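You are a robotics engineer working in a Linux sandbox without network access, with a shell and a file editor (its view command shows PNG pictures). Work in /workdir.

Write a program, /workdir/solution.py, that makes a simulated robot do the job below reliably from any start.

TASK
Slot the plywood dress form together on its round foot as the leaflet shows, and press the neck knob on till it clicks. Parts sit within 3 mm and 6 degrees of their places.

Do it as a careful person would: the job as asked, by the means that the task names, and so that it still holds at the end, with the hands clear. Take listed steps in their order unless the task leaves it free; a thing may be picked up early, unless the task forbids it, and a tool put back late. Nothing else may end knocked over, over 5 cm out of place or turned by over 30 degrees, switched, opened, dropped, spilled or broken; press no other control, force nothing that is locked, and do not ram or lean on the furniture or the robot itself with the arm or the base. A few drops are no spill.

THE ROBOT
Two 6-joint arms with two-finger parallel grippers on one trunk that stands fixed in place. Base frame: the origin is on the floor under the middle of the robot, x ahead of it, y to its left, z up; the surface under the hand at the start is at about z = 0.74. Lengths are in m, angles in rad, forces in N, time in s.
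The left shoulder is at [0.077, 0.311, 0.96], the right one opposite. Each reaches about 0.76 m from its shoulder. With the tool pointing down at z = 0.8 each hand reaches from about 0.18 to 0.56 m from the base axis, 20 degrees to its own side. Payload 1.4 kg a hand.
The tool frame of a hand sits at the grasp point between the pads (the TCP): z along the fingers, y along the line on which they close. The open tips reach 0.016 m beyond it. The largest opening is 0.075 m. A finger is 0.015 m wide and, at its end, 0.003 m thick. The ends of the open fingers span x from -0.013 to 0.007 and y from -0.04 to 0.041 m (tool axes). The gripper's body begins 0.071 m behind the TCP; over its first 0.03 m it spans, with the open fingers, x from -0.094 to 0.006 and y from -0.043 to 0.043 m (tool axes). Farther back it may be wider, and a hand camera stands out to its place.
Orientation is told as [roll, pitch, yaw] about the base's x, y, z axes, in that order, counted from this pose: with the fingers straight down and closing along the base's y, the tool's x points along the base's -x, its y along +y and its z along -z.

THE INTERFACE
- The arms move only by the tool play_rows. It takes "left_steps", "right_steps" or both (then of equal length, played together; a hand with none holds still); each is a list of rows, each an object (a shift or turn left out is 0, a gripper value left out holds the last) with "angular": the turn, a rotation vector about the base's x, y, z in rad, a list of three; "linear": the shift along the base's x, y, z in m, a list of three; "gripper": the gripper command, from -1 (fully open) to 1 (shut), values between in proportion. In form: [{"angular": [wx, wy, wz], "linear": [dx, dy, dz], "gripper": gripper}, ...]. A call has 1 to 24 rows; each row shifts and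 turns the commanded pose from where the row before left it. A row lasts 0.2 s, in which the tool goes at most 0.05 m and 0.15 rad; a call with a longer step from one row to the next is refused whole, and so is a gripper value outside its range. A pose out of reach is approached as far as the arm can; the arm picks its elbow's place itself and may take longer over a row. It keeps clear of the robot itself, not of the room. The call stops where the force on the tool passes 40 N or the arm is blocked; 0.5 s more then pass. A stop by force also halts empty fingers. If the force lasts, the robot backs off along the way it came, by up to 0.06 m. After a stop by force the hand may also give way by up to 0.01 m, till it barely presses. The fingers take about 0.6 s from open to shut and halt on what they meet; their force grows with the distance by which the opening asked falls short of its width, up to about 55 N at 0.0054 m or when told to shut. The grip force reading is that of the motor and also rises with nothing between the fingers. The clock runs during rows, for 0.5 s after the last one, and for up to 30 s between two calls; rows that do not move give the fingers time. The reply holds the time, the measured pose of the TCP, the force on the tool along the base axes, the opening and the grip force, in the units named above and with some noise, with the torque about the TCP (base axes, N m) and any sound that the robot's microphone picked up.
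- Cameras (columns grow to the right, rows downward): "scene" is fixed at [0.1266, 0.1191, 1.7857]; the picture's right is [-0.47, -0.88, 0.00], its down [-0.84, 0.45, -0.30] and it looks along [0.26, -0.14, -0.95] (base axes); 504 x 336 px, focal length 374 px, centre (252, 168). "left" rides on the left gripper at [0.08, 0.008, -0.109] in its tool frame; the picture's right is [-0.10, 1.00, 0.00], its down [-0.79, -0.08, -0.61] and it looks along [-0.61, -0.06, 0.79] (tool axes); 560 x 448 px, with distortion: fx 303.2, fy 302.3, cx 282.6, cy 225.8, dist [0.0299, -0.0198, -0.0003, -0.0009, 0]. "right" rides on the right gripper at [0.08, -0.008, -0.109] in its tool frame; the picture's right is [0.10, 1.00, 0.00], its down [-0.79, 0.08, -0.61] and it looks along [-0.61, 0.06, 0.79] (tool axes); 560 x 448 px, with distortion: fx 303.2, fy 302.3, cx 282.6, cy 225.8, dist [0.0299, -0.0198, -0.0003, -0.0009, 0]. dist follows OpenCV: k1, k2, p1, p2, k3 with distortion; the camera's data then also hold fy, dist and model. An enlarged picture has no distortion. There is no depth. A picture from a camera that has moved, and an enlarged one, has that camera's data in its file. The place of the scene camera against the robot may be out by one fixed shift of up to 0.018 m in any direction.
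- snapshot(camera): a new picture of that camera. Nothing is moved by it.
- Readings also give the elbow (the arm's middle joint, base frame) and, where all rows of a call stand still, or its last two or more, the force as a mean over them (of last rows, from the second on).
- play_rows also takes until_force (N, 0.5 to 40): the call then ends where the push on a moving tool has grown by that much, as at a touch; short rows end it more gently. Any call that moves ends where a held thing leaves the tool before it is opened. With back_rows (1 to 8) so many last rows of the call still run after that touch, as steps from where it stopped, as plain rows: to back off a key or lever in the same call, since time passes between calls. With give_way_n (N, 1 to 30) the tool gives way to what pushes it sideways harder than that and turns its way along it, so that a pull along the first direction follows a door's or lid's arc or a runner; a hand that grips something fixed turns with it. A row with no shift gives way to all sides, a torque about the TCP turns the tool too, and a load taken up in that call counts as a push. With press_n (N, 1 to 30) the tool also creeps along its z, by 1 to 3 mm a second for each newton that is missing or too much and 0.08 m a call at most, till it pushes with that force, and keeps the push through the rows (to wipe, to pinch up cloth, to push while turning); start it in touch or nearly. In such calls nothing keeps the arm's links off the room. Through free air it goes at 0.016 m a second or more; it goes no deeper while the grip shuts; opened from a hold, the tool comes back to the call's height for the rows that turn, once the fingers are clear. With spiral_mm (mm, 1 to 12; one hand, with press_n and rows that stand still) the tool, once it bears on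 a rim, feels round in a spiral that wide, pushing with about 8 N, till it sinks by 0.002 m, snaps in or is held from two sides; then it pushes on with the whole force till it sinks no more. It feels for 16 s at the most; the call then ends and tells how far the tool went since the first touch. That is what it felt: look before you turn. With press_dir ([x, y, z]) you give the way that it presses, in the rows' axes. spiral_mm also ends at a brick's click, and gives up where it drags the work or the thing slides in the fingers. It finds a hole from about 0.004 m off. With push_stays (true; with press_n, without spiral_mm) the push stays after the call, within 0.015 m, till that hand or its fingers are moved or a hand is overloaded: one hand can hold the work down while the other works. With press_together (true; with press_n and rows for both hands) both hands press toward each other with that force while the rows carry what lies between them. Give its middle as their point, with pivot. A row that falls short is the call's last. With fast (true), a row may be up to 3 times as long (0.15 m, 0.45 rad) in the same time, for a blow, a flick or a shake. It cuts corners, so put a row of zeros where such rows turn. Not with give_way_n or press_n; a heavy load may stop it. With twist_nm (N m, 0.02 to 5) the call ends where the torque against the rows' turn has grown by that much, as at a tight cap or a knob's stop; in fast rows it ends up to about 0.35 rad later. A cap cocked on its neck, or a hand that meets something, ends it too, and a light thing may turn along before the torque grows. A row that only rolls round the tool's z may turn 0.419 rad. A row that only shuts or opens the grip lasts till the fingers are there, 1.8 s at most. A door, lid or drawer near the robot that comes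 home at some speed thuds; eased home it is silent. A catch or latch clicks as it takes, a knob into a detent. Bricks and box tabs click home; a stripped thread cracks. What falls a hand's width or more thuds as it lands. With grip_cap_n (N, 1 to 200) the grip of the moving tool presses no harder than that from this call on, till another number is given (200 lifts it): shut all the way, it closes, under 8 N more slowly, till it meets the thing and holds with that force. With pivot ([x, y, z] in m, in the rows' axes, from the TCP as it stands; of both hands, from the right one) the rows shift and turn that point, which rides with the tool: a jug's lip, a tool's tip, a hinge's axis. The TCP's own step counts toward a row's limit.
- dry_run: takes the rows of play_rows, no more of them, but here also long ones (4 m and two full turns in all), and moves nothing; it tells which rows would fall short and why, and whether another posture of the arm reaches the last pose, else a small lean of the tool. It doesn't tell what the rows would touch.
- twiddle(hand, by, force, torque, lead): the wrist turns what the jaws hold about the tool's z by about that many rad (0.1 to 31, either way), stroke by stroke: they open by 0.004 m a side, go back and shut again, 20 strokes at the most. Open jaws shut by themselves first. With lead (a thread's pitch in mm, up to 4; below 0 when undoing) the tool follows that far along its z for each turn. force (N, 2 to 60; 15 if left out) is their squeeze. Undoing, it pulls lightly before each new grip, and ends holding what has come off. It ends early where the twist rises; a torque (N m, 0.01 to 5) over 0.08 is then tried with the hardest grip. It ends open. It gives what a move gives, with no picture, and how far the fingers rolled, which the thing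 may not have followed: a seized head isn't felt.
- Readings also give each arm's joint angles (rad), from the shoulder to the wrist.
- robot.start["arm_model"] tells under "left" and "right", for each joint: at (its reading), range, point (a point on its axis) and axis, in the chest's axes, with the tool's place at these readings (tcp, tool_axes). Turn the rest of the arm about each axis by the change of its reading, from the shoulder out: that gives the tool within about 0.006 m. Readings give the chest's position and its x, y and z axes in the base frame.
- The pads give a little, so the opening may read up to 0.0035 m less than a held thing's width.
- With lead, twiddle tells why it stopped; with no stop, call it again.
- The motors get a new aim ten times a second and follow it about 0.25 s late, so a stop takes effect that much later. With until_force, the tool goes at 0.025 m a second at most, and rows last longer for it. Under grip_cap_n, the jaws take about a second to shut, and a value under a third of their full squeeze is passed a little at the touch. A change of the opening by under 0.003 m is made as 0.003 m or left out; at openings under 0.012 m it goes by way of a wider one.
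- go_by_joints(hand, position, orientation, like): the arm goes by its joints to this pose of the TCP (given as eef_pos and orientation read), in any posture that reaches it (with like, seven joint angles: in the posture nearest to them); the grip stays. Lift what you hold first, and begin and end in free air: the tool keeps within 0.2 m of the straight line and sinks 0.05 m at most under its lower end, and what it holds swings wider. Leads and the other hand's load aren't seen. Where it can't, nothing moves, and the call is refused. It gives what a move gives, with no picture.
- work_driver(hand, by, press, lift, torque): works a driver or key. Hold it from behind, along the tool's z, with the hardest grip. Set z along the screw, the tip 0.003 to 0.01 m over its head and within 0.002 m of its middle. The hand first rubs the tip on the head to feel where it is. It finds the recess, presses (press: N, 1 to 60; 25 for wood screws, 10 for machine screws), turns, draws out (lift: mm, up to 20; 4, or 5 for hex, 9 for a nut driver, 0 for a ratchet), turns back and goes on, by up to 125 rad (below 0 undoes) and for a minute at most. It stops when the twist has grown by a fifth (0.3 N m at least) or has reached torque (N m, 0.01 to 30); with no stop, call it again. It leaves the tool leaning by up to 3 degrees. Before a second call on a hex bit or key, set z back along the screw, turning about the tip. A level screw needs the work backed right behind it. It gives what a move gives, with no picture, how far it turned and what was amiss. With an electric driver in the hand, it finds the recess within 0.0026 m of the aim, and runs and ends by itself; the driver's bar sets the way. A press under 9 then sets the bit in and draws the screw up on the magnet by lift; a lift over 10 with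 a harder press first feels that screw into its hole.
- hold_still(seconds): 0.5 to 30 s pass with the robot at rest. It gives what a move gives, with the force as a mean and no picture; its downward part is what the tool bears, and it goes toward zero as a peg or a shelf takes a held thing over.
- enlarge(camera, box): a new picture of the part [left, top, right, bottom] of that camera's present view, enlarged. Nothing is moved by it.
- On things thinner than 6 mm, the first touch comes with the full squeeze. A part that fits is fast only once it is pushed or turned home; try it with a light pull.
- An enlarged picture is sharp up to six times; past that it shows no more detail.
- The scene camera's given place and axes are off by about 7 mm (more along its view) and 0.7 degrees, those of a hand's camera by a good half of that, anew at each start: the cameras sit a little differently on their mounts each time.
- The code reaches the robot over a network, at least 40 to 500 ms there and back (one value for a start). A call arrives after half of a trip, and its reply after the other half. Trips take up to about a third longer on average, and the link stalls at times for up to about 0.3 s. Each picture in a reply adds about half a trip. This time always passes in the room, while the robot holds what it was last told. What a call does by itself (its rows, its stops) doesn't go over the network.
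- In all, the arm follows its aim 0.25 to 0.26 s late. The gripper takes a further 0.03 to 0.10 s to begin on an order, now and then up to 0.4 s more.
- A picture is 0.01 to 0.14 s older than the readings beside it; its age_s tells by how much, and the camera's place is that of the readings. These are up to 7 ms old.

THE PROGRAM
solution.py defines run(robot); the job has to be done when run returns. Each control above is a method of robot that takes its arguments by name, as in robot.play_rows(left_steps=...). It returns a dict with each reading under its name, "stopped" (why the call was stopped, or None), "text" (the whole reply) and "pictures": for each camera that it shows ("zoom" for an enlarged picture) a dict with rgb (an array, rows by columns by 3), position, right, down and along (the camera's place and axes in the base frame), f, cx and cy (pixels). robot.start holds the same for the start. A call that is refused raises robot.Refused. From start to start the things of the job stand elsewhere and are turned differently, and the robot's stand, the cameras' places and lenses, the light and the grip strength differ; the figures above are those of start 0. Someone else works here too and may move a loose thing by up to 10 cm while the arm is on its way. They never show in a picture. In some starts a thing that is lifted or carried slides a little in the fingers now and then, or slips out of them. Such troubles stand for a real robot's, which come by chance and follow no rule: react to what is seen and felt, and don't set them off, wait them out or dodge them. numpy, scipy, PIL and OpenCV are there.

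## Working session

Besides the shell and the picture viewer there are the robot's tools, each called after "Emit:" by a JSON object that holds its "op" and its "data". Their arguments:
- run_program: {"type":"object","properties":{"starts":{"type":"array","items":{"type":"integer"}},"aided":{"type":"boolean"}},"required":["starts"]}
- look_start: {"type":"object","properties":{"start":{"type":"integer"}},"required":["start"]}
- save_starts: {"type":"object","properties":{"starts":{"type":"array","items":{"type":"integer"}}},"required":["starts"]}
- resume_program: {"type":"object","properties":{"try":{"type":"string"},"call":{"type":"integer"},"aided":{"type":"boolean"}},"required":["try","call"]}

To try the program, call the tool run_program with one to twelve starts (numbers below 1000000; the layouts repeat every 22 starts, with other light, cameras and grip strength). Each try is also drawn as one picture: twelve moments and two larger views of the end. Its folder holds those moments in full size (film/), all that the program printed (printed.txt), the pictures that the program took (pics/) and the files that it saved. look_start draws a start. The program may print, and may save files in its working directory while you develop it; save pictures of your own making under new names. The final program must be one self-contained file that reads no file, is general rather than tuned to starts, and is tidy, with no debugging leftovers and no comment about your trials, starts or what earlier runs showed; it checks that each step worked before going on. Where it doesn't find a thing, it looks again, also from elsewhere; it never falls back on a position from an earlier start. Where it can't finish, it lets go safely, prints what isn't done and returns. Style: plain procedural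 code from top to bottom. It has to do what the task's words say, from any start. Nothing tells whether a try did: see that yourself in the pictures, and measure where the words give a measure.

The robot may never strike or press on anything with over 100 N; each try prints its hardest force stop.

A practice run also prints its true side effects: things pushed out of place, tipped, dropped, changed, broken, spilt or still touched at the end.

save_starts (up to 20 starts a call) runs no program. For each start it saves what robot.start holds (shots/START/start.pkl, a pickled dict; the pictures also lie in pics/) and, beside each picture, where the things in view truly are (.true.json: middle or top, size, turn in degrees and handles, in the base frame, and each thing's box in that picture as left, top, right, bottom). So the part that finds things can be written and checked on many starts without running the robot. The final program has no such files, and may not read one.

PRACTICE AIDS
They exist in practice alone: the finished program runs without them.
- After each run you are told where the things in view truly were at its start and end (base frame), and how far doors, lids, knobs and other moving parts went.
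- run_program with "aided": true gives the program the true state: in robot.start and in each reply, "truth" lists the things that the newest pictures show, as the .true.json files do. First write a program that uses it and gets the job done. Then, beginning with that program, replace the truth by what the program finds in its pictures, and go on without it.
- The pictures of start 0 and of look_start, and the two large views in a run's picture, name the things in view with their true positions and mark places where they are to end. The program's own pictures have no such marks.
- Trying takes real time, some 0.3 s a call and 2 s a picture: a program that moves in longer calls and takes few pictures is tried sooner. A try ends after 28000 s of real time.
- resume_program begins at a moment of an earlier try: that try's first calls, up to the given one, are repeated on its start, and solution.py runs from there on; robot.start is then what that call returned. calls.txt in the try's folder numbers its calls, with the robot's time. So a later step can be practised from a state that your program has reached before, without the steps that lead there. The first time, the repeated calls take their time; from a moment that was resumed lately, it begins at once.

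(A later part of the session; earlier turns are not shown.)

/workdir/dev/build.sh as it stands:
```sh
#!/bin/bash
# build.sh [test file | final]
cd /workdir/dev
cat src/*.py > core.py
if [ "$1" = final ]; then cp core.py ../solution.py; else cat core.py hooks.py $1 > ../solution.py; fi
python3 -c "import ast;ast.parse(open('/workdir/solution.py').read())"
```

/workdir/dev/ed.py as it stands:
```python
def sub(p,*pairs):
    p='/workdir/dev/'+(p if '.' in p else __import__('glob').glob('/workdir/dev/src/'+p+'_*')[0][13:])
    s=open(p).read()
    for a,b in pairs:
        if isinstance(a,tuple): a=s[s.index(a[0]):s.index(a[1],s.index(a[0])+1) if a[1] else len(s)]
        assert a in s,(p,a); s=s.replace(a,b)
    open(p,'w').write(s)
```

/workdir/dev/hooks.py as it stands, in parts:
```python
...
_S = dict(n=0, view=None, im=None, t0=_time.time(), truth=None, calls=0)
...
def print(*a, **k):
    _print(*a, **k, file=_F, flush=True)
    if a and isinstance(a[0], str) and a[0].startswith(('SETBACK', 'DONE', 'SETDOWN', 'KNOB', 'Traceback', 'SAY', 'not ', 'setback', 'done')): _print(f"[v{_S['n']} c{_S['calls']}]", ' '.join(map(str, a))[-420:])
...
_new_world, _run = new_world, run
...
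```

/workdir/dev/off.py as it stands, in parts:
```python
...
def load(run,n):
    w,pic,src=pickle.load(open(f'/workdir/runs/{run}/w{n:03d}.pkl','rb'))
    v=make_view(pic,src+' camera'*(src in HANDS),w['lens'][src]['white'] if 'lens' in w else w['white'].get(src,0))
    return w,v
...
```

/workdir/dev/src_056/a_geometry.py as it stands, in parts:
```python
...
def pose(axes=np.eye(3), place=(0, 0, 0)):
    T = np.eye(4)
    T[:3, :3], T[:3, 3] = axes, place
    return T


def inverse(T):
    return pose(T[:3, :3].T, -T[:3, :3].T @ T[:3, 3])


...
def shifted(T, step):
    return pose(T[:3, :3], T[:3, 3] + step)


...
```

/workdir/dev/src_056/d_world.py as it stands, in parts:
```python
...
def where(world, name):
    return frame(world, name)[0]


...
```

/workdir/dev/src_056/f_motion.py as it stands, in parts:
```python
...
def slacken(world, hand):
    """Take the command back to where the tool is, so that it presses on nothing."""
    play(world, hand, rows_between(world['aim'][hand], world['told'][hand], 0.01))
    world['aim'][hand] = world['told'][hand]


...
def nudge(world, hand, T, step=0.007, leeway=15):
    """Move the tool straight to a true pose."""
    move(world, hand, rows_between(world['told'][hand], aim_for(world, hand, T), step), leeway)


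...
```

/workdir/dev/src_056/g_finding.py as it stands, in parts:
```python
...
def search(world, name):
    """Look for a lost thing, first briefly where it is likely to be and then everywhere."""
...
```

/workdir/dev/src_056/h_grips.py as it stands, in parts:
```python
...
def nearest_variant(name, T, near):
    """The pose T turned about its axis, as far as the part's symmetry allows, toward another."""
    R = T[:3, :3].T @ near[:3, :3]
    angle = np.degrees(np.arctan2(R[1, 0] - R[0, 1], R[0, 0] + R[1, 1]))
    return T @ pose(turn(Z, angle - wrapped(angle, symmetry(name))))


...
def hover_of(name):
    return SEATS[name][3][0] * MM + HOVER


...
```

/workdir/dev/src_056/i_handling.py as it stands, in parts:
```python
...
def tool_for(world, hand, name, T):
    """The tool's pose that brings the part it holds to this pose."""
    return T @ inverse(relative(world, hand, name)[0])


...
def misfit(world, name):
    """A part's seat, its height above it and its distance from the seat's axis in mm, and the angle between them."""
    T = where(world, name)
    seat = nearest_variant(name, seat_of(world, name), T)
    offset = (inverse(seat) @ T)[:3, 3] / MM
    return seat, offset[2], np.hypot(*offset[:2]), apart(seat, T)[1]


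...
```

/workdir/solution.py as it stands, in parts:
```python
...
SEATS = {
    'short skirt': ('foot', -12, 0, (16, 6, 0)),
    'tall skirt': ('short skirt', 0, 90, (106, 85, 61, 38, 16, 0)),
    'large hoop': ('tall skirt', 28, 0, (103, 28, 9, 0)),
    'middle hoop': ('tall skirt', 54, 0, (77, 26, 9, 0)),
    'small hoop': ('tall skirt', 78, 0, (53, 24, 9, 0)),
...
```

```bash
cd /workdir/dev; cat > /tmp/tj.py <<'E'
import re,glob,sys,pickle
from off import *
runs=sorted(glob.glob('/workdir/runs/0[345][0-9]_*/log.txt'))
runs=[r for r in runs if int(r.split('/')[-2][:3])>=int(sys.argv[1])]
rows=[]
for r in runs:
    v=0; seq=[]
    for l in open(r):
        if l.startswith('-- view'): v=int(l.split()[2])
        m=re.match(r'LOWER tall skirt (True|False) h (\S+) aside (\S+) angle (\S+) lag (\S+)',l)
        if m: seq.append((v,*map(float,m.groups()[1:])))
    for i,(a,b) in enumerate(zip(seq,seq[1:])):
        if 12.5<a[1]<19 and b[1]<12.4:
            jam=b[1]>7 and (b[4]>=12 or (i+2<len(seq) and seq[i+2][1]>7))
            try: w=pickle.load(open(r[:-7]+f'w{a[0]+1:03d}.pkl','rb'))[0]; w0=pickle.load(open(r[:-7]+f'w{a[0]:03d}.pkl','rb'))[0]
            except Exception as e: continue
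            def rel(w,T):
                F=nearest_variant('foot',where(w,'foot')@pose(place=-Z*0.012),T); D=inverse(F)@T
                return np.r_[D[:2,3]*1000, np.degrees(np.arctan2(D[1,0],D[0,0]))]
            T=where(w0,'tall skirt'); seat=misfit(w0,'tall skirt')[0]
            print(r.split('/')[-2][:3],r.split('/')[-2][9:],a[0],'JAM' if jam else 'ok ',b[1],b[4],'tall/foot',rel(w0,T),'seat/foot',rel(w0,seat),'after',rel(w,where(w,'tall skirt')))
E
PYTHONPATH=$PYTHONPATH:/workdir/dev python3 /tmp/tj.py 040; cat src/d_world.py | sed -n 1,110p
```

```text
047 90011 46 ok  0.7 2.0 tall/foot [-0.66  0.5   0.31] seat/foot [-0.21  0.05  0.14] after [-0.15 -0.21  0.14]
047 90012 59 ok  5.2 9.5 tall/foot [ 0.48 -0.23  0.38] seat/foot [ 0.07 -0.47  0.27] after [-0.72 -1.28  0.74]
047 90013 53 JAM 10.1 12.9 tall/foot [-0.78 -0.14 -0.67] seat/foot [ 0.07  0.06 -1.  ] after [ 0.65 -1.19 -0.85]
047 90013 65 ok  4.4 8.4 tall/foot [ 0.98  0.1  -0.62] seat/foot [ 0.03  0.41 -1.1 ] after [-0.63 -0.34 -1.04]
047 90014 50 ok  0.2 1.2 tall/foot [0.47 0.27 0.18] seat/foot [-0.02  0.22 -0.06] after [-0.45  1.24 -0.32]
047 90015 52 JAM 11.9 15.5 tall/foot [ 0.12 -0.52  0.17] seat/foot [-0.07 -0.38  0.45] after [-0.08 -4.34  0.3 ]
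047 90015 72 ok  10.9 7.6 tall/foot [ 0.21 -0.27  0.46] seat/foot [ 0.02 -0.39  0.41] after [ 0.61 -0.41  0.55]
047 90017 46 ok  0.6 3.8 tall/foot [ 0.22 -0.77  0.55] seat/foot [ 0.25 -0.44  0.51] after [-0.1  -0.37  0.83]
047 90018 57 ok  -0.0 5.2 tall/foot [0.   0.44 0.35] seat/foot [0.14 0.08 0.46] after [-1.03  0.49  0.31]
047 90019 59 ok  3.3 3.0 tall/foot [0.12 0.68 0.43] seat/foot [-0.33  0.16  0.21] after [-0.61 -1.37  0.36]
047 90020 50 JAM 9.8 14.2 tall/foot [ 0.59 -0.39 -1.03] seat/foot [ 0.23  0.06 -0.84] after [-0.01 -1.63 -1.11]
047 90021 117 ok  0.3 3.6 tall/foot [-0.16  0.38 -0.12] seat/foot [-0.39  0.06 -0.06] after [-0.03  0.47  0.05]
047 90022 89 ok  -0.2 2.5 tall/foot [ 0.28 -0.18  0.11] seat/foot [-0.29  0.09  0.23] after [ 0.02 -0.57  0.2 ]
050 81000 88 ok  7.2 8.0 tall/foot [ 0.96  0.69 -1.86] seat/foot [ 0.31  0.44 -0.73] after [-0.46 -2.94 -0.14]
050 81001 71 JAM 9.3 13.2 tall/foot [ 0.24 -0.28  0.11] seat/foot [ 0.1  -0.22  0.22] after [ 1.67 -5.15 -0.31]
050 81001 77 JAM 9.9 12.1 tall/foot [ 0.31 -0.62  0.2 ] seat/foot [ 0.25 -0.24  0.19] after [ 2.27 -1.95  0.07]
050 81001 83 ok  0.3 1.6 tall/foot [-0.12  0.57  0.51] seat/foot [ 0.21 -0.17  0.21] after [ 0.62 -0.88  0.16]
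050 81002 51 ok  0.1 3.1 tall/foot [-0.44  0.24 -0.41] seat/foot [-0.2   0.24 -0.09] after [-0.87  0.41 -0.07]
050 81003 52 ok  0.1 4.7 tall/foot [-0.    0.07  0.21] seat/foot [ 0.02 -0.1   0.44] after [ 0.55 -0.09  0.66]
050 81004 65 ok  0.9 4.8 tall/foot [-0.1   0.   -0.09] seat/foot [-0.26  0.07  0.24] after [ 0.51 -0.19  0.24]
050 81005 49 JAM 11.8 14.9 tall/foot [ 0.99 -0.43  0.21] seat/foot [ 0.11 -0.5   0.08] after [-0.33 -3.24  0.17]
050 81005 53 JAM 12.0 10.5 tall/foot [-0.22 -1.28  0.06] seat/foot [ 0.12 -0.47  0.17] after [ 0.63 -1.92 -0.04]
050 81005 59 JAM 12.0 8.2 tall/foot [-0.52 -1.63  0.73] seat/foot [ 0.15 -0.46  0.21] after [ 0.64 -1.62  0.42]
050 81005 65 JAM 11.3 9.2 tall/foot [ 0.65 -1.21  0.52] seat/foot [ 0.16 -0.44  0.23] after [ 0.27 -2.31  0.51]
050 81005 91 ok  3.9 5.2 tall/foot [-0.7  -0.62  0.12] seat/foot [ 0.02 -0.38  0.35] after [-1.02 -1.08  0.7 ]
050 81006 54 ok  4.7 9.1 tall/foot [ 0.85 -0.26  0.3 ] seat/foot [0.49 0.03 0.41] after [ 1.25 -1.24  0.55]
050 81007 64 ok  0.0 3.8 tall/foot [ 0.51 -0.26  0.39] seat/foot [ 0.15 -0.4   0.25] after [ 0.31 -0.61  0.64]
050 81008 70 JAM 10.3 13.4 tall/foot [ 0.39 -0.42 -0.67] seat/foot [-0.32  0.1  -0.6 ] after [-0.01 -4.68 -0.66]
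050 81008 76 JAM 10.7 11.2 tall/foot [-0.73 -0.5  -0.82] seat/foot [-0.31 -0.05 -0.66] after [-0.07 -2.32 -0.52]
050 81009 66 JAM 10.7 13.5 tall/foot [ 0.15 -0.09 -0.58] seat/foot [-0.07  0.47 -0.67] after [ 0.03 -3.45 -0.19]
050 81010 55 JAM 11.8 14.4 tall/foot [ 0.13 -0.66  0.26] seat/foot [0.06 0.14 0.59] after [ 0.06 -1.98  0.88]
050 81010 61 JAM 11.2 14.7 tall/foot [ 0.78 -0.03  0.54] seat/foot [0.16 0.01 0.56] after [ 0.84 -0.33  0.54]
050 81011 52 ok  10.1 11.7 tall/foot [-0.29 -0.14 -0.74] seat/foot [-0.28 -0.03 -0.47] after [ 0.   -1.35 -0.37]
052 82000 55 ok  5.7 8.4 tall/foot [-0.03 -0.24  0.36] seat/foot [ 0.07 -0.26  0.52] after [-0.11 -0.57  0.97]
052 82001 44 ok  -0.1 5.5 tall/foot [-0.68  0.6  -0.24] seat/foot [-0.05  0.18  0.08] after [-0.09  0.32  0.18]
052 82002 48 ok  2.6 5.7 tall/foot [-0.1   0.41 -0.52] seat/foot [-0.15  0.17 -0.2 ] after [-0.58  1.02 -0.32]
052 82003 41 ok  1.0 5.2 tall/foot [-0.09 -0.62  0.19] seat/foot [ 0.   -0.38  0.21] after [ 1.47 -0.54  0.17]
052 82004 63 JAM 11.1 13.3 tall/foot [-0.9  -0.35 -0.32] seat/foot [0.13 0.04 0.11] after [ 0.87 -0.73  0.4 ]
052 91010 73 ok  6.5 9.8 tall/foot [ 0.43 -0.23 -0.24] seat/foot [-0.17 -0.1  -0.79] after [ 1.26 -2.44 -0.52]
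053 81003 56 JAM 11.2 15.0 tall/foot [1.29 0.19 0.39] seat/foot [0.02 0.2  0.45] after [-0.28 -3.82  0.36]
053 81003 60 ok  5.7 3.2 tall/foot [-0.14  0.45  0.35] seat/foot [0.12 0.2  0.43] after [ 0.38 -0.03  0.13]
053 81005 47 ok  -0.0 2.5 tall/foot [-0.05 -0.47  0.17] seat/foot [ 0.25 -0.36  0.3 ] after [-0.04  0.09  0.49]
053 81007 53 ok  0.1 4.5 tall/foot [ 0.09 -0.47  0.52] seat/foot [ 0.22 -0.32  0.51] after [ 0.36 -0.37  0.58]
053 82001 51 JAM 10.8 13.4 tall/foot [-0.2   0.03 -0.46] seat/foot [-0.25  0.4  -0.57] after [-0.35 -2.15 -0.79]
053 82001 57 JAM 10.9 14.0 tall/foot [-1.12 -0.44 -0.55] seat/foot [-0.27  0.14 -0.42] after [-0.31 -1.03 -0.58]
053 82001 61 ok  5.0 2.4 tall/foot [ 0.89 -0.4  -0.9 ] seat/foot [-0.28  0.1  -0.41] after [-0.91  0.26 -0.38]
053 82002 53 ok  1.1 3.2 tall/foot [-0.54  0.3  -0.83] seat/foot [-0.44  0.39 -0.53] after [-0.35  0.53 -0.57]
053 90012 60 JAM 9.4 13.2 tall/foot [0.29 0.07 0.24] seat/foot [-0.07 -0.24  0.11] after [-0.31 -1.01  0.47]
053 90015 51 ok  -0.0 5.1 tall/foot [0.29 0.5  0.23] seat/foot [-0.03  0.08  0.35] after [0.37 0.33 0.26]
053 90018 51 ok  1.0 4.3 tall/foot [-0.69 -0.11  0.26] seat/foot [-0.37  0.33  0.3 ] after [0.01 0.18 0.13]
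# ---------------------------------------------------------------- the filter

ARM_SPREADS = {'base': (0.5, 0.8, 0.5, 6, 6, 6), 'camera': (0.4, 0.4, 0.4, 5, 5, 5)}
JOINT_SPREAD = np.radians([0.9, 0.6, 0.6, 2.2, 2.2, 2.2])
WOBBLE = (0.2, 0.2, 0.2, 0.8, 0.8, 0.8)
ARM_ERRORS = [f'{hand} {part}' for hand in HANDS for part in ('base', 'joints', 'sag', 'camera')]
NAMES = ['scene', *SHAPES, *HANDS, *ARM_ERRORS]
SLOTS = {name: slice(6 * k, 6 * k + 6) for k, name in enumerate(NAMES)}
SIZE = 6 * len(NAMES)


def picture_pose(picture):
    axes = np.array([picture[key] for key in ('right', 'down', 'along')]).T
    return pose(Rotation.from_matrix(axes).as_matrix(), picture['position'])


def read_pose(reply, hand):
    return pose(Rotation.from_euler('xyz', reply[hand + '_orientation']).as_matrix() @ DOWN, reply[hand + '_eef_pos'])


def new_world(robot):
    """All that is known: the filter's state and covariance, and what each thing rests on or in."""
    world = dict(robot=robot, x=np.zeros(SIZE), P=np.zeros((SIZE, SIZE)), local={}, parent={}, reply=robot.start,
                 told={}, aim={}, mount={}, lens={}, racked=set(), last_seen={}, seated=[], turned=0, clicked=False,
                 setbacks=[], misses=[], width=0, goes=0, stands={})
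    put(world, 'scene', picture_pose(robot.start['pictures']['scene']), None, variances((0.7, 0.7, 0.7, 12, 12, 12)))
    for hand in HANDS:
        world['told'][hand] = world['aim'][hand] = read_pose(robot.start, hand)
        world['mount'][hand] = inverse(world['told'][hand]) @ picture_pose(robot.start['pictures'][hand])
        put(world, hand + ' base', pose(place=shoulder(hand)), None, variances(ARM_SPREADS['base']))
        put(world, hand + ' joints', None, None, np.diag(JOINT_SPREAD ** 2))
        put(world, hand + ' sag', None, None, np.diag((0.8 * YIELD) ** 2))
        put(world, hand, np.eye(4), None, variances(WOBBLE))
        put(world, hand + ' camera', world['mount'][hand], hand, variances(ARM_SPREADS['camera']))
    return world


def put(world, name, local, parent, covariance):
    slot = SLOTS[name]
    world['local'][name], world['parent'][name] = local, parent
    world['x'][slot] = world['P'][slot] = world['P'][:, slot] = 0
    world['P'][slot, slot] = covariance


def things(world):
    return [name for name in SHAPES if name in world['local']]


def held_by(world, hand):
    return next((name for name in things(world) if world['parent'][name] == hand), None)


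def joint_errors(world, hand, torques):
    return world['x'][SLOTS[hand + ' joints']] + (YIELD + world['x'][SLOTS[hand + ' sag']]) * torques


def base_error(world, hand):
    return where(world, hand + ' base') @ pose(place=-shoulder(hand))


def true_tool(world, hand, joints):
    """Where the tool truly is at these joint readings."""
    bent = joints + joint_errors(world, hand, gravity_torques(hand, joints))
    return base_error(world, hand) @ arm_chain(hand, bent)[2] @ from_twist(world['x'][SLOTS[hand]])


def frame(world, name):
    """The pose of a body in the base frame, and how its twist there depends on the state."""
    T, J = np.eye(4), np.zeros((6, SIZE))
    if name in HANDS:
        joints = arm_joints(name, world['told'][name])[0]
        torques = gravity_torques(name, joints)
        points, axes, T = arm_chain(name, joints + joint_errors(world, name, torques))
        T, J = base_error(world, name) @ T, frame(world, name + ' base')[1]
        screws = adjoint(base_error(world, name)) @ np.c_[axes, np.cross(points, axes)].T
        J[:, SLOTS[name + ' joints']], J[:, SLOTS[name + ' sag']] = screws, screws * torques
    elif world['parent'][name]:
        T, J = frame(world, world['parent'][name])
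    T = T @ world['local'][name] @ from_twist(world['x'][SLOTS[name]])
    J[:, SLOTS[name]] += adjoint(T)
    return T, J


def where(world, name):
    return frame(world, name)[0]


def middle(world, name):
    return apply(where(world, name), middle_of(name))


def relative(world, base, name):
    """The pose of a body seen from another, and how its own twist depends on the state."""
    (A, Ja), (B, Jb) = frame(world, base), frame(world, name)
    return inverse(A) @ B, adjoint(inverse(B)) @ (Jb - Ja)


def attach(world, name, parent):
    """From now on the thing moves with this parent, or with nothing."""
    T, J = frame(world, name)
    T, D = relative(world, parent, name) if parent else (T, adjoint(inverse(T)) @ J)
    F = np.eye(SIZE)
    F[SLOTS[name]] = D
    world['local'][name], world['parent'][name], world['P'] = T, parent, F @ world['P'] @ F.T
    world['x'][SLOTS[name]] = 0


def about(T, centre, spread):
    """The covariance of a body's own twist when it stirs about a point, in the base frame's axes."""
    A = adjoint(inverse(T) @ pose(place=centre))
```

```bash
cd /workdir/dev; export PYTHONPATH=$PYTHONPATH:/workdir/dev
python3 - <<'E'
from ed import sub
sub('i',('''        if arrived and not lined_up:
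''','''        if name == 'tall skirt' and stops[level] < 20:
            goal = shifted(goal, -SHORT_OF * goal[:3, 2] * [1, 1, 0])
        if arrived and not lined_up:
'''))
sub('h',('HOVER = 0.010\n','HOVER = 0.010\nSHORT_OF = 0.0012\n'))
E
cat > t19.py <<'E'

# repeated insertions of the tall skirt with different offsets
import re as _re
_lower1 = lower
class _End(BaseException): pass
def lower(world, hand, name):
    global SHORT_OF
    if name != 'tall skirt': return _lower1(world, hand, name)
    while _S['cycles']:
        _S['cycles'] -= 1; SHORT_OF = (0, 0.0012, 0.0024)[(_S['cycles'] + _S['k']) % 3]
        print('CYCLE', SHORT_OF, 'tilt', round(np.degrees(np.arccos(-where(world, hand)[2, 2]))))
        _lower1(world, hand, name)
        print('ENDCYCLE')
        slacken(world, hand)
        seat = misfit(world, name)[0]
        for h in (0.02, 0.05, 0.08, hover_of(name)):
            nudge(world, hand, tool_for(world, hand, name, shifted(seat, Z * h)), 0.005)
        nudge(world, hand, tool_for(world, hand, name, shifted(seat, Z * (hover_of(name) + 0.01) + _S['g'].normal(0, (0.003, 0.003, 0)))))
    raise _End
def _test(robot):
    _S['k'] = int(_re.search(r'start(\d+)', _os.getcwd()).group(1)); _S['g'] = np.random.default_rng(_S['k'])
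    _S['cycles'] = 9
    try: _run(robot)
    except _End: pass
E
./build.sh t19.py
```

```text
(no output)
```

Emit:
{"op": "run_program", "data": {"starts": [93021,93006,92021,81005,81001,81008,81010,82001,90015,90020], "aided": true}}

```text
start 93021: the program ran to its end; ended at 1107 s after 800 calls; force stops 0; side effects: df skirt b is still touched; picture: runs/057_start93021/film.png
truly, at the start (base frame, m): weighted round foot middle [0.565, -0.014, 0.751], turned -140.0 degrees; short skirt panel middle [0.467, 0.247, 0.799], turned -91.0 degrees; tall skirt panel middle [0.622, 0.243, 0.811], turned -91.0 degrees; wide bodice panel middle [0.548, 0.295, 0.792], turned -91.0 degrees; narrow bodice panel middle [0.546, 0.193, 0.78], turned -91.0 degrees; large hoop middle [0.61, -0.265, 0.758], turned -90.0 degrees; middle hoop middle [0.47, -0.317, 0.758], turned -90.0 degrees; small hoop middle [0.5, -0.19, 0.758], turned -90.0 degrees; neck knob middle [0.566, -0.375, 0.761], turned -32.0 degrees; cardboard base middle [0.522, -0.496, 0.745], turned 78.0 degrees; dress panel board middle [0.527, 0.245, 0.75], turned -91.0 degrees; dress hoop board middle [0.54, -0.255, 0.748], turned -90.0 degrees
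truly, at the end (base frame, m): weighted round foot middle [0.509, -0.036, 0.751], turned -78.0 degrees; short skirt panel middle [0.51, -0.036, 0.801], turned -78.0 degrees; tall skirt panel middle [0.509, -0.038, 0.924], turned -168.0 degrees; wide bodice panel middle [0.548, 0.295, 0.792], turned -91.0 degrees; narrow bodice panel middle [0.546, 0.193, 0.78], turned -91.0 degrees; large hoop middle [0.61, -0.265, 0.758], turned -90.0 degrees; middle hoop middle [0.47, -0.317, 0.758], turned -90.0 degrees; small hoop middle [0.5, -0.19, 0.758], turned -90.0 degrees; neck knob middle [0.566, -0.375, 0.761], turned -32.0 degrees; dress hoop board middle [0.54, -0.255, 0.748], turned -90.0 degrees; dress form leaflet middle [0.802, -0.051, 0.873], turned -91.0 degrees; dress panel board middle [0.527, 0.245, 0.75], turned -91.0 degrees
[v31 c108] SAY turned -28
[v115 c281] setback: the tall skirt would not go into its seat
[v115 c285] setback: the left hand was held up
[v197 c465] setback: the tall skirt would not go into its seat
[v197 c469] setback: the left hand was held up
[v198 c476] setback: the left hand was held up
[v202 c494] setback: the left hand was held up
[v205 c511] SETDOWN tall skirt [0.35 0.02 0.75] 10
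[v211 c538] SAY turned 16
[v310 c784] setback: the right hand was held up
views 312 calls 800 real 1022 sim 1106.8

start 93006: the program ran to its end; ended at 1254 s after 806 calls; force stops 0; side effects: df skirt b is still touched; picture: runs/057_start93006/film.png
truly, at the start (base frame, m): weighted round foot middle [0.541, 0.037, 0.751], turned -66.0 degrees; short skirt panel middle [0.489, 0.301, 0.799], turned -92.0 degrees; tall skirt panel middle [0.644, 0.296, 0.811], turned -92.0 degrees; wide bodice panel middle [0.571, 0.348, 0.792], turned -92.0 degrees; narrow bodice panel middle [0.567, 0.247, 0.78], turned -92.0 degrees; large hoop middle [0.61, -0.215, 0.758], turned -90.0 degrees; middle hoop middle [0.47, -0.267, 0.758], turned -90.0 degrees; small hoop middle [0.5, -0.14, 0.758], turned -90.0 degrees; neck knob middle [0.413, -0.135, 0.761], turned 79.0 degrees; cardboard base middle [0.48, -0.423, 0.745], turned 89.0 degrees; dress panel board middle [0.549, 0.299, 0.75], turned -92.0 degrees; dress hoop board middle [0.54, -0.205, 0.748], turned -90.0 degrees
truly, at the end (base frame, m): weighted round foot middle [0.54, 0.037, 0.751], turned -66.0 degrees; short skirt panel middle [0.54, 0.037, 0.801], turned -156.0 degrees; tall skirt panel middle [0.537, 0.04, 0.941], turned -66.0 degrees; wide bodice panel middle [0.571, 0.348, 0.792], turned -92.0 degrees; narrow bodice panel middle [0.567, 0.247, 0.78], turned -92.0 degrees; large hoop middle [0.61, -0.215, 0.758], turned -90.0 degrees; middle hoop middle [0.47, -0.267, 0.758], turned -90.0 degrees; small hoop middle [0.5, -0.14, 0.758], turned -90.0 degrees; neck knob middle [0.413, -0.135, 0.761], turned 79.0 degrees; dress hoop board middle [0.54, -0.205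, 0.748], turned -90.0 degrees; dress form leaflet middle [0.817, -0.062, 0.873], turned -90.0 degrees; cardboard base middle [0.48, -0.423, 0.745], turned 89.0 degrees; dress panel board middle [0.549, 0.299, 0.75], turned -92.0 degrees
[v149 c364] setback: the tall skirt is not to be seen over the short skirt
[v152 c376] setback: the form cannot be found
[v154 c385] setback: the tall skirt is not to be seen over the short skirt
[v157 c397] setback: the form cannot be found
[v158 c405] SETDOWN tall skirt [0.35 0.06 0.75] 6
[v161 c418] setback: the tall skirt is not where it was
[v195 c589] setback: the short skirt slipped out of the fingers
[v206 c646] SETDOWN short skirt [0.35 0.06 0.75] 1
views 265 calls 806 real 987 sim 1253.8

start 92021: the program ran to its end; ended at 717 s after 597 calls; force stops 0; side effects: df skirt b is still touched; picture: runs/057_start92021/film.png
truly, at the start (base frame, m): weighted round foot middle [0.522, 0.036, 0.751], turned -94.0 degrees; short skirt panel middle [0.471, 0.279, 0.799], turned -91.0 degrees; tall skirt panel middle [0.626, 0.277, 0.811], turned -91.0 degrees; wide bodice panel middle [0.552, 0.328, 0.792], turned -91.0 degrees; narrow bodice panel middle [0.55, 0.226, 0.78], turned -91.0 degrees; large hoop middle [0.61, -0.215, 0.758], turned -90.0 degrees; middle hoop middle [0.47, -0.267, 0.758], turned -90.0 degrees; small hoop middle [0.5, -0.14, 0.758], turned -90.0 degrees; neck knob middle [0.52, -0.081, 0.761], turned -90.0 degrees; cardboard base middle [0.566, -0.46, 0.745], turned 90.0 degrees; dress panel board middle [0.531, 0.278, 0.75], turned -91.0 degrees; dress hoop board middle [0.54, -0.205, 0.748], turned -90.0 degrees
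truly, at the end (base frame, m): weighted round foot middle [0.521, 0.038, 0.751], turned -85.0 degrees; short skirt panel middle [0.521, 0.038, 0.801], turned -85.0 degrees; tall skirt panel middle [0.526, 0.038, 0.943], turned -175.0 degrees; wide bodice panel middle [0.552, 0.328, 0.792], turned -91.0 degrees; narrow bodice panel middle [0.55, 0.227, 0.78], turned -91.0 degrees; large hoop middle [0.61, -0.215, 0.758], turned -90.0 degrees; middle hoop middle [0.47, -0.267, 0.758], turned -90.0 degrees; small hoop middle [0.5, -0.14, 0.758], turned -90.0 degrees; neck knob middle [0.346, 0.054, 0.753], turned -35.0 degrees; dress hoop board middle [0.54, -0.205, 0.748], turned -90.0 degrees; dress form leaflet middle [0.794, 0.033, 0.873], turned -91.0 degrees; dress panel board middle [0.531, 0.278, 0.75], turned -91.0 degrees
[v13 c48] SETDOWN knob [0.35 0.06 0.76] 1
[v37 c124] SAY turned 12
views 255 calls 597 real 756 sim 717.0

start 81005: the program ran to its end; ended at 580 s after 461 calls; force stops 0; side effects: df skirt b is still touched; picture: runs/057_start81005/film.png
truly, at the start (base frame, m): weighted round foot middle [0.498, 0.056, 0.751], turned 1.0 degrees; short skirt panel middle [0.47, 0.281, 0.799], turned -93.0 degrees; tall skirt panel middle [0.625, 0.272, 0.811], turned -93.0 degrees; wide bodice panel middle [0.553, 0.327, 0.792], turned -93.0 degrees; narrow bodice panel middle [0.547, 0.225, 0.78], turned -93.0 degrees; large hoop middle [0.6, -0.214, 0.758], turned -91.0 degrees; middle hoop middle [0.459, -0.264, 0.758], turned -91.0 degrees; small hoop middle [0.491, -0.137, 0.758], turned -91.0 degrees; neck knob middle [0.564, -0.043, 0.753], turned 168.0 degrees; dress hoop board middle [0.53, -0.203, 0.748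], turned -91.0 degrees; dress panel board middle [0.53, 0.278, 0.75], turned -93.0 degrees
truly, at the end (base frame, m): weighted round foot middle [0.498, 0.057, 0.751], turned 1.0 degrees; short skirt panel middle [0.498, 0.057, 0.801], turned -89.0 degrees; tall skirt panel middle [0.503, 0.053, 0.939], turned -179.0 degrees; wide bodice panel middle [0.553, 0.326, 0.792], turned -93.0 degrees; narrow bodice panel middle [0.547, 0.225, 0.78], turned -93.0 degrees; large hoop middle [0.6, -0.214, 0.758], turned -91.0 degrees; middle hoop middle [0.459, -0.264, 0.758], turned -91.0 degrees; small hoop middle [0.491, -0.137, 0.758], turned -91.0 degrees; neck knob middle [0.352, 0.017, 0.753], turned -30.0 degrees; dress hoop board middle [0.53, -0.203, 0.748], turned -91.0 degrees; dress panel board middle [0.53, 0.278, 0.75], turned -93.0 degrees; dress form leaflet middle [0.804, 0.034, 0.873], turned -90.0 degrees
[v14 c49] SETDOWN knob [0.35 0.02 0.75] 1
views 204 calls 461 real 629 sim 579.5

start 81001: the program ran to its end; ended at 925 s after 741 calls; force stops 0; side effects: df skirt b is still touched; picture: runs/057_start81001/film.png
truly, at the start (base frame, m): weighted round foot middle [0.586, 0.057, 0.751], turned 4.0 degrees; short skirt panel middle [0.445, 0.296, 0.799], turned -90.0 degrees; tall skirt panel middle [0.6, 0.295, 0.811], turned -90.0 degrees; wide bodice panel middle [0.526, 0.345, 0.792], turned -90.0 degrees; narrow bodice panel middle [0.525, 0.244, 0.78], turned -90.0 degrees; large hoop middle [0.61, -0.215, 0.758], turned -90.0 degrees; middle hoop middle [0.47, -0.267, 0.758], turned -90.0 degrees; small hoop middle [0.5, -0.14, 0.758], turned -90.0 degrees; neck knob middle [0.386, -0.134, 0.757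], turned 8.0 degrees; cardboard base middle [0.562, -0.449, 0.745], turned 102.0 degrees; dress panel board middle [0.505, 0.295, 0.75], turned -90.0 degrees; dress hoop board middle [0.54, -0.205, 0.748], turned -90.0 degrees
truly, at the end (base frame, m): weighted round foot middle [0.586, 0.056, 0.751], turned 14.0 degrees; short skirt panel middle [0.637, 0.069, 0.764], turned -76.0 degrees; tall skirt panel middle [0.584, 0.057, 0.935], turned -166.0 degrees; wide bodice panel middle [0.526, 0.345, 0.792], turned -90.0 degrees; narrow bodice panel middle [0.525, 0.244, 0.78], turned -90.0 degrees; large hoop middle [0.61, -0.215, 0.758], turned -90.0 degrees; middle hoop middle [0.47, -0.267, 0.758], turned -90.0 degrees; small hoop middle [0.5, -0.14, 0.758], turned -90.0 degrees; neck knob middle [0.386, -0.134, 0.757], turned 8.0 degrees; dress hoop board middle [0.54, -0.205, 0.748], turned -90.0 degrees; dress form leaflet middle [0.798, 0.15, 0.873], turned -93.0 degrees; dress panel board middle [0.506, 0.296, 0.75], turned -90.0 degrees; cardboard base middle [0.562, -0.449, 0.745], turned 102.0 degrees
[v44 c121] SAY turned 12
[v88 c212] setback: the tall skirt would not go into its seat
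[v148 c355] setback: the tall skirt is not to be seen over the short skirt
[v155 c380] SETDOWN tall skirt [0.35 0.3  0.76] 3
[v163 c419] SETDOWN short skirt [0.35 0.1  0.75] 1
views 297 calls 741 real 911 sim 924.7

start 81008: the program ran to its end; ended at 1068 s after 722 calls; force stops 0; side effects: df skirt b is still touched; picture: runs/057_start81008/film.png
truly, at the start (base frame, m): weighted round foot middle [0.578, 0.062, 0.751], turned 7.0 degrees; short skirt panel middle [0.442, 0.299, 0.799], turned -84.0 degrees; tall skirt panel middle [0.596, 0.316, 0.811], turned -84.0 degrees; wide bodice panel middle [0.516, 0.358, 0.792], turned -84.0 degrees; narrow bodice panel middle [0.527, 0.257, 0.78], turned -84.0 degrees; large hoop middle [0.61, -0.165, 0.758], turned -90.0 degrees; middle hoop middle [0.47, -0.217, 0.758], turned -90.0 degrees; small hoop middle [0.5, -0.09, 0.758], turned -90.0 degrees; dress hoop board middle [0.54, -0.155, 0.748], turned -90.0 degrees; dress panel board middle [0.502, 0.306, 0.75], turned -84.0 degrees; cardboard base middle [0.575, -0.398, 0.745], turned 71.0 degrees
truly, at the end (base frame, m): weighted round foot middle [0.579, 0.061, 0.751], turned 16.0 degrees; short skirt panel middle [0.579, 0.061, 0.801], turned -74.0 degrees; tall skirt panel middle [0.579, 0.061, 0.941], turned -164.0 degrees; wide bodice panel middle [0.516, 0.357, 0.792], turned -84.0 degrees; narrow bodice panel middle [0.528, 0.257, 0.78], turned -84.0 degrees; large hoop middle [0.61, -0.165, 0.758], turned -90.0 degrees; middle hoop middle [0.47, -0.217, 0.758], turned -90.0 degrees; small hoop middle [0.5, -0.09, 0.758], turned -90.0 degrees; dress hoop board middle [0.54, -0.155, 0.748], turned -90.0 degrees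; dress form leaflet middle [0.794, 0.008, 0.873], turned -89.0 degrees; dress panel board middle [0.502, 0.305, 0.75], turned -84.0 degrees; cardboard base middle [0.575, -0.398, 0.745], turned 71.0 degrees
[v24 c84] SAY turned 12
[v48 c140] setback: the tall skirt is not to be seen over the short skirt
[v55 c165] SETDOWN tall skirt [0.35 0.14 0.75] 8
[v62 c197] setback: the short skirt slipped out of the fingers
[v75 c273] SETDOWN short skirt [0.39 0.02 0.75] 1
[v80 c299] setback: the fingers did not close on the short skirt as they should
[v199 c588] setback: the tall skirt would not go into its seat
views 257 calls 723 real 888 sim 1068.1

start 81010: the program ran to its end; ended at 776 s after 473 calls; force stops 0; side effects: df skirt b is still touched; picture: runs/057_start81010/film.png
truly, at the start (base frame, m): weighted round foot middle [0.461, 0.086, 0.751], turned 167.0 degrees; short skirt panel middle [0.457, 0.322, 0.799], turned -90.0 degrees; tall skirt panel middle [0.612, 0.323, 0.811], turned -90.0 degrees; wide bodice panel middle [0.536, 0.372, 0.792], turned -90.0 degrees; narrow bodice panel middle [0.537, 0.271, 0.78], turned -90.0 degrees; large hoop middle [0.61, -0.165, 0.758], turned -90.0 degrees; middle hoop middle [0.47, -0.217, 0.758], turned -90.0 degrees; small hoop middle [0.5, -0.09, 0.758], turned -90.0 degrees; neck knob middle [0.441, 0.006, 0.753], turned 156.0 degrees; dress hoop board middle [0.54, -0.155, 0.748], turned -90.0 degrees; dress panel board middle [0.517, 0.322, 0.75], turned -90.0 degrees
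truly, at the end (base frame, m): weighted round foot middle [0.461, 0.085, 0.751], turned 177.0 degrees; short skirt panel middle [0.461, 0.085, 0.801], turned -93.0 degrees; tall skirt panel middle [0.462, 0.089, 0.942], turned 177.0 degrees; wide bodice panel middle [0.536, 0.372, 0.792], turned -89.0 degrees; narrow bodice panel middle [0.537, 0.271, 0.78], turned -89.0 degrees; large hoop middle [0.61, -0.165, 0.758], turned -90.0 degrees; middle hoop middle [0.47, -0.217, 0.758], turned -90.0 degrees; small hoop middle [0.5, -0.09, 0.758], turned -90.0 degrees; neck knob middle [0.341, -0.099, 0.753], turned -51.0 degrees; dress hoop board middle [0.54, -0.155, 0.748], turned -90.0 degrees; dress panel board middle [0.516, 0.322, 0.75], turned -89.0 degrees; dress form leaflet middle [0.801, 0.077, 0.873], turned -91.0 degrees
[v12 c51] SETDOWN knob [ 0.35 -0.1   0.75] 1
[v34 c117] SAY turned 12
views 208 calls 473 real 727 sim 776.0

start 82001: the program ran to its end; ended at 737 s after 595 calls; force stops 0; side effects: df skirt b is still touched; picture: runs/057_start82001/film.png
truly, at the start (base frame, m): weighted round foot middle [0.487, 0.07, 0.751], turned 27.0 degrees; short skirt panel middle [0.448, 0.314, 0.799], turned -73.0 degrees; tall skirt panel middle [0.597, 0.358, 0.811], turned -73.0 degrees; wide bodice panel middle [0.511, 0.385, 0.792], turned -73.0 degrees; narrow bodice panel middle [0.54, 0.287, 0.78], turned -73.0 degrees; large hoop middle [0.622, -0.167, 0.758], turned -90.0 degrees; middle hoop middle [0.482, -0.219, 0.758], turned -90.0 degrees; small hoop middle [0.512, -0.092, 0.758], turned -90.0 degrees; neck knob middle [0.363, -0.184, 0.753], turned 105.0 degrees; cardboard base middle [0.539, -0.407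, 0.745], turned 101.0 degrees; dress panel board middle [0.506, 0.331, 0.75], turned -73.0 degrees
truly, at the end (base frame, m): weighted round foot middle [0.487, 0.069, 0.751], turned 26.0 degrees; short skirt panel middle [0.487, 0.069, 0.801], turned -154.0 degrees; tall skirt panel middle [0.487, 0.068, 0.94], turned -64.0 degrees; wide bodice panel middle [0.51, 0.384, 0.792], turned -73.0 degrees; narrow bodice panel middle [0.54, 0.287, 0.78], turned -73.0 degrees; large hoop middle [0.622, -0.167, 0.758], turned -90.0 degrees; middle hoop middle [0.482, -0.219, 0.758], turned -90.0 degrees; small hoop middle [0.512, -0.092, 0.758], turned -90.0 degrees; neck knob middle [0.355, 0.098, 0.753], turned -30.0 degrees; dress panel board middle [0.506, 0.331, 0.75], turned -73.0 degrees; dress hoop board middle [0.552, -0.157, 0.748], turned -90.0 degrees; dress form leaflet middle [0.813, 0.06, 0.873], turned -89.0 degrees
[v14 c49] SETDOWN knob [0.35 0.1  0.75] 3
[v196 c436] setback: the tall skirt would not go into its seat
[v232 c513] setback: the tall skirt would not go into its seat
[v235 c528] SETDOWN tall skirt [ 0.35 -0.1   0.76] 14
views 259 calls 595 real 800 sim 736.6

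start 90015: the program ran to its end; ended at 768 s after 576 calls; force stops 0; side effects: df skirt b is still touched; picture: runs/057_start90015/film.png
truly, at the start (base frame, m): weighted round foot middle [0.498, 0.033, 0.751], turned -30.0 degrees; short skirt panel middle [0.474, 0.296, 0.799], turned -95.0 degrees; tall skirt panel middle [0.629, 0.283, 0.811], turned -95.0 degrees; wide bodice panel middle [0.558, 0.339, 0.792], turned -95.0 degrees; narrow bodice panel middle [0.55, 0.238, 0.78], turned -95.0 degrees; large hoop middle [0.61, -0.215, 0.758], turned -90.0 degrees; middle hoop middle [0.47, -0.267, 0.758], turned -90.0 degrees; small hoop middle [0.5, -0.14, 0.758], turned -90.0 degrees; neck knob middle [0.327, -0.118, 0.753], turned -85.0 degrees; dress hoop board middle [0.54, -0.205, 0.748], turned -90.0 degrees; dress panel board middle [0.534, 0.291, 0.75], turned -95.0 degrees
truly, at the end (base frame, m): weighted round foot middle [0.5, 0.031, 0.751], turned -4.0 degrees; short skirt panel middle [0.5, 0.032, 0.801], turned -93.0 degrees; tall skirt panel middle [0.498, 0.033, 0.935], turned 176.0 degrees; wide bodice panel middle [0.558, 0.339, 0.792], turned -95.0 degrees; narrow bodice panel middle [0.55, 0.238, 0.78], turned -95.0 degrees; large hoop middle [0.61, -0.215, 0.758], turned -90.0 degrees; middle hoop middle [0.47, -0.267, 0.758], turned -90.0 degrees; small hoop middle [0.5, -0.14, 0.758], turned -90.0 degrees; neck knob middle [0.327, -0.118, 0.753], turned -85.0 degrees; dress hoop board middle [0.54, -0.205, 0.748], turned -90.0 degrees; dress form leaflet middle [0.81, 0.025, 0.873], turned -90.0 degrees; dress panel board middle [0.534, 0.291, 0.75], turned -95.0 degrees
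[v30 c98] SAY turned 28
[v54 c151] setback: the tall skirt is not to be seen over the short skirt
[v61 c176] SETDOWN tall skirt [0.35 0.1  0.75] 4
[v68 c207] SETDOWN short skirt [0.35 0.3  0.75] 10
views 232 calls 576 real 767 sim 767.5

start 90020: the program ran to its end; ended at 1382 s after 897 calls; force stops 0; side effects: df skirt b is still touched; picture: runs/057_start90020/film.png
truly, at the start (base frame, m): weighted round foot middle [0.576, 0.028, 0.751], turned -31.0 degrees; short skirt panel middle [0.469, 0.255, 0.799], turned -90.0 degrees; tall skirt panel middle [0.624, 0.256, 0.811], turned -90.0 degrees; wide bodice panel middle [0.548, 0.305, 0.792], turned -90.0 degrees; narrow bodice panel middle [0.549, 0.204, 0.78], turned -90.0 degrees; large hoop middle [0.61, -0.215, 0.758], turned -90.0 degrees; middle hoop middle [0.47, -0.267, 0.758], turned -90.0 degrees; small hoop middle [0.5, -0.14, 0.758], turned -90.0 degrees; neck knob middle [0.411, -0.115, 0.761], turned -156.0 degrees; cardboard base middle [0.54, -0.424, 0.745], turned 94.0 degrees; dress panel board middle [0.529, 0.255, 0.75], turned -90.0 degrees
truly, at the end (base frame, m): weighted round foot middle [0.576, 0.027, 0.751], turned -67.0 degrees; short skirt panel middle [0.575, 0.027, 0.801], turned -157.0 degrees; tall skirt panel middle [0.576, 0.023, 0.938], turned -67.0 degrees; wide bodice panel middle [0.548, 0.305, 0.792], turned -90.0 degrees; narrow bodice panel middle [0.551, 0.204, 0.78], turned -90.0 degrees; large hoop middle [0.61, -0.215, 0.758], turned -90.0 degrees; middle hoop middle [0.47, -0.267, 0.758], turned -90.0 degrees; small hoop middle [0.5, -0.14, 0.758], turned -90.0 degrees; neck knob middle [0.411, -0.115, 0.761], turned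 -156.0 degrees; dress hoop board middle [0.54, -0.205, 0.748], turned -90.0 degrees; cardboard base middle [0.54, -0.424, 0.745], turned 94.0 degrees; dress form leaflet middle [0.801, 0.033, 0.873], turned -89.0 degrees; dress panel board middle [0.529, 0.255, 0.75], turned -90.0 degrees
[v27 c85] SAY turned -28
[v63 c171] setback: the tall skirt would not go into its seat
[v87 c229] setback: the tall skirt is not to be seen over the short skirt
[v105 c290] SETDOWN tall skirt [0.35 0.06 0.75] 2
[v117 c361] SETDOWN short skirt [0.43 0.06 0.75] 1
[v124 c397] setback: the short skirt slipped out of the fingers
[v131 c445] setback: the short skirt slipped out of the fingers
[v153 c544] SAY turned -40
[v254 c765] setback: the tall skirt would not go into its seat
[v254 c769] setback: the left hand was held up
views 314 calls 897 real 1213 sim 1382.2
```

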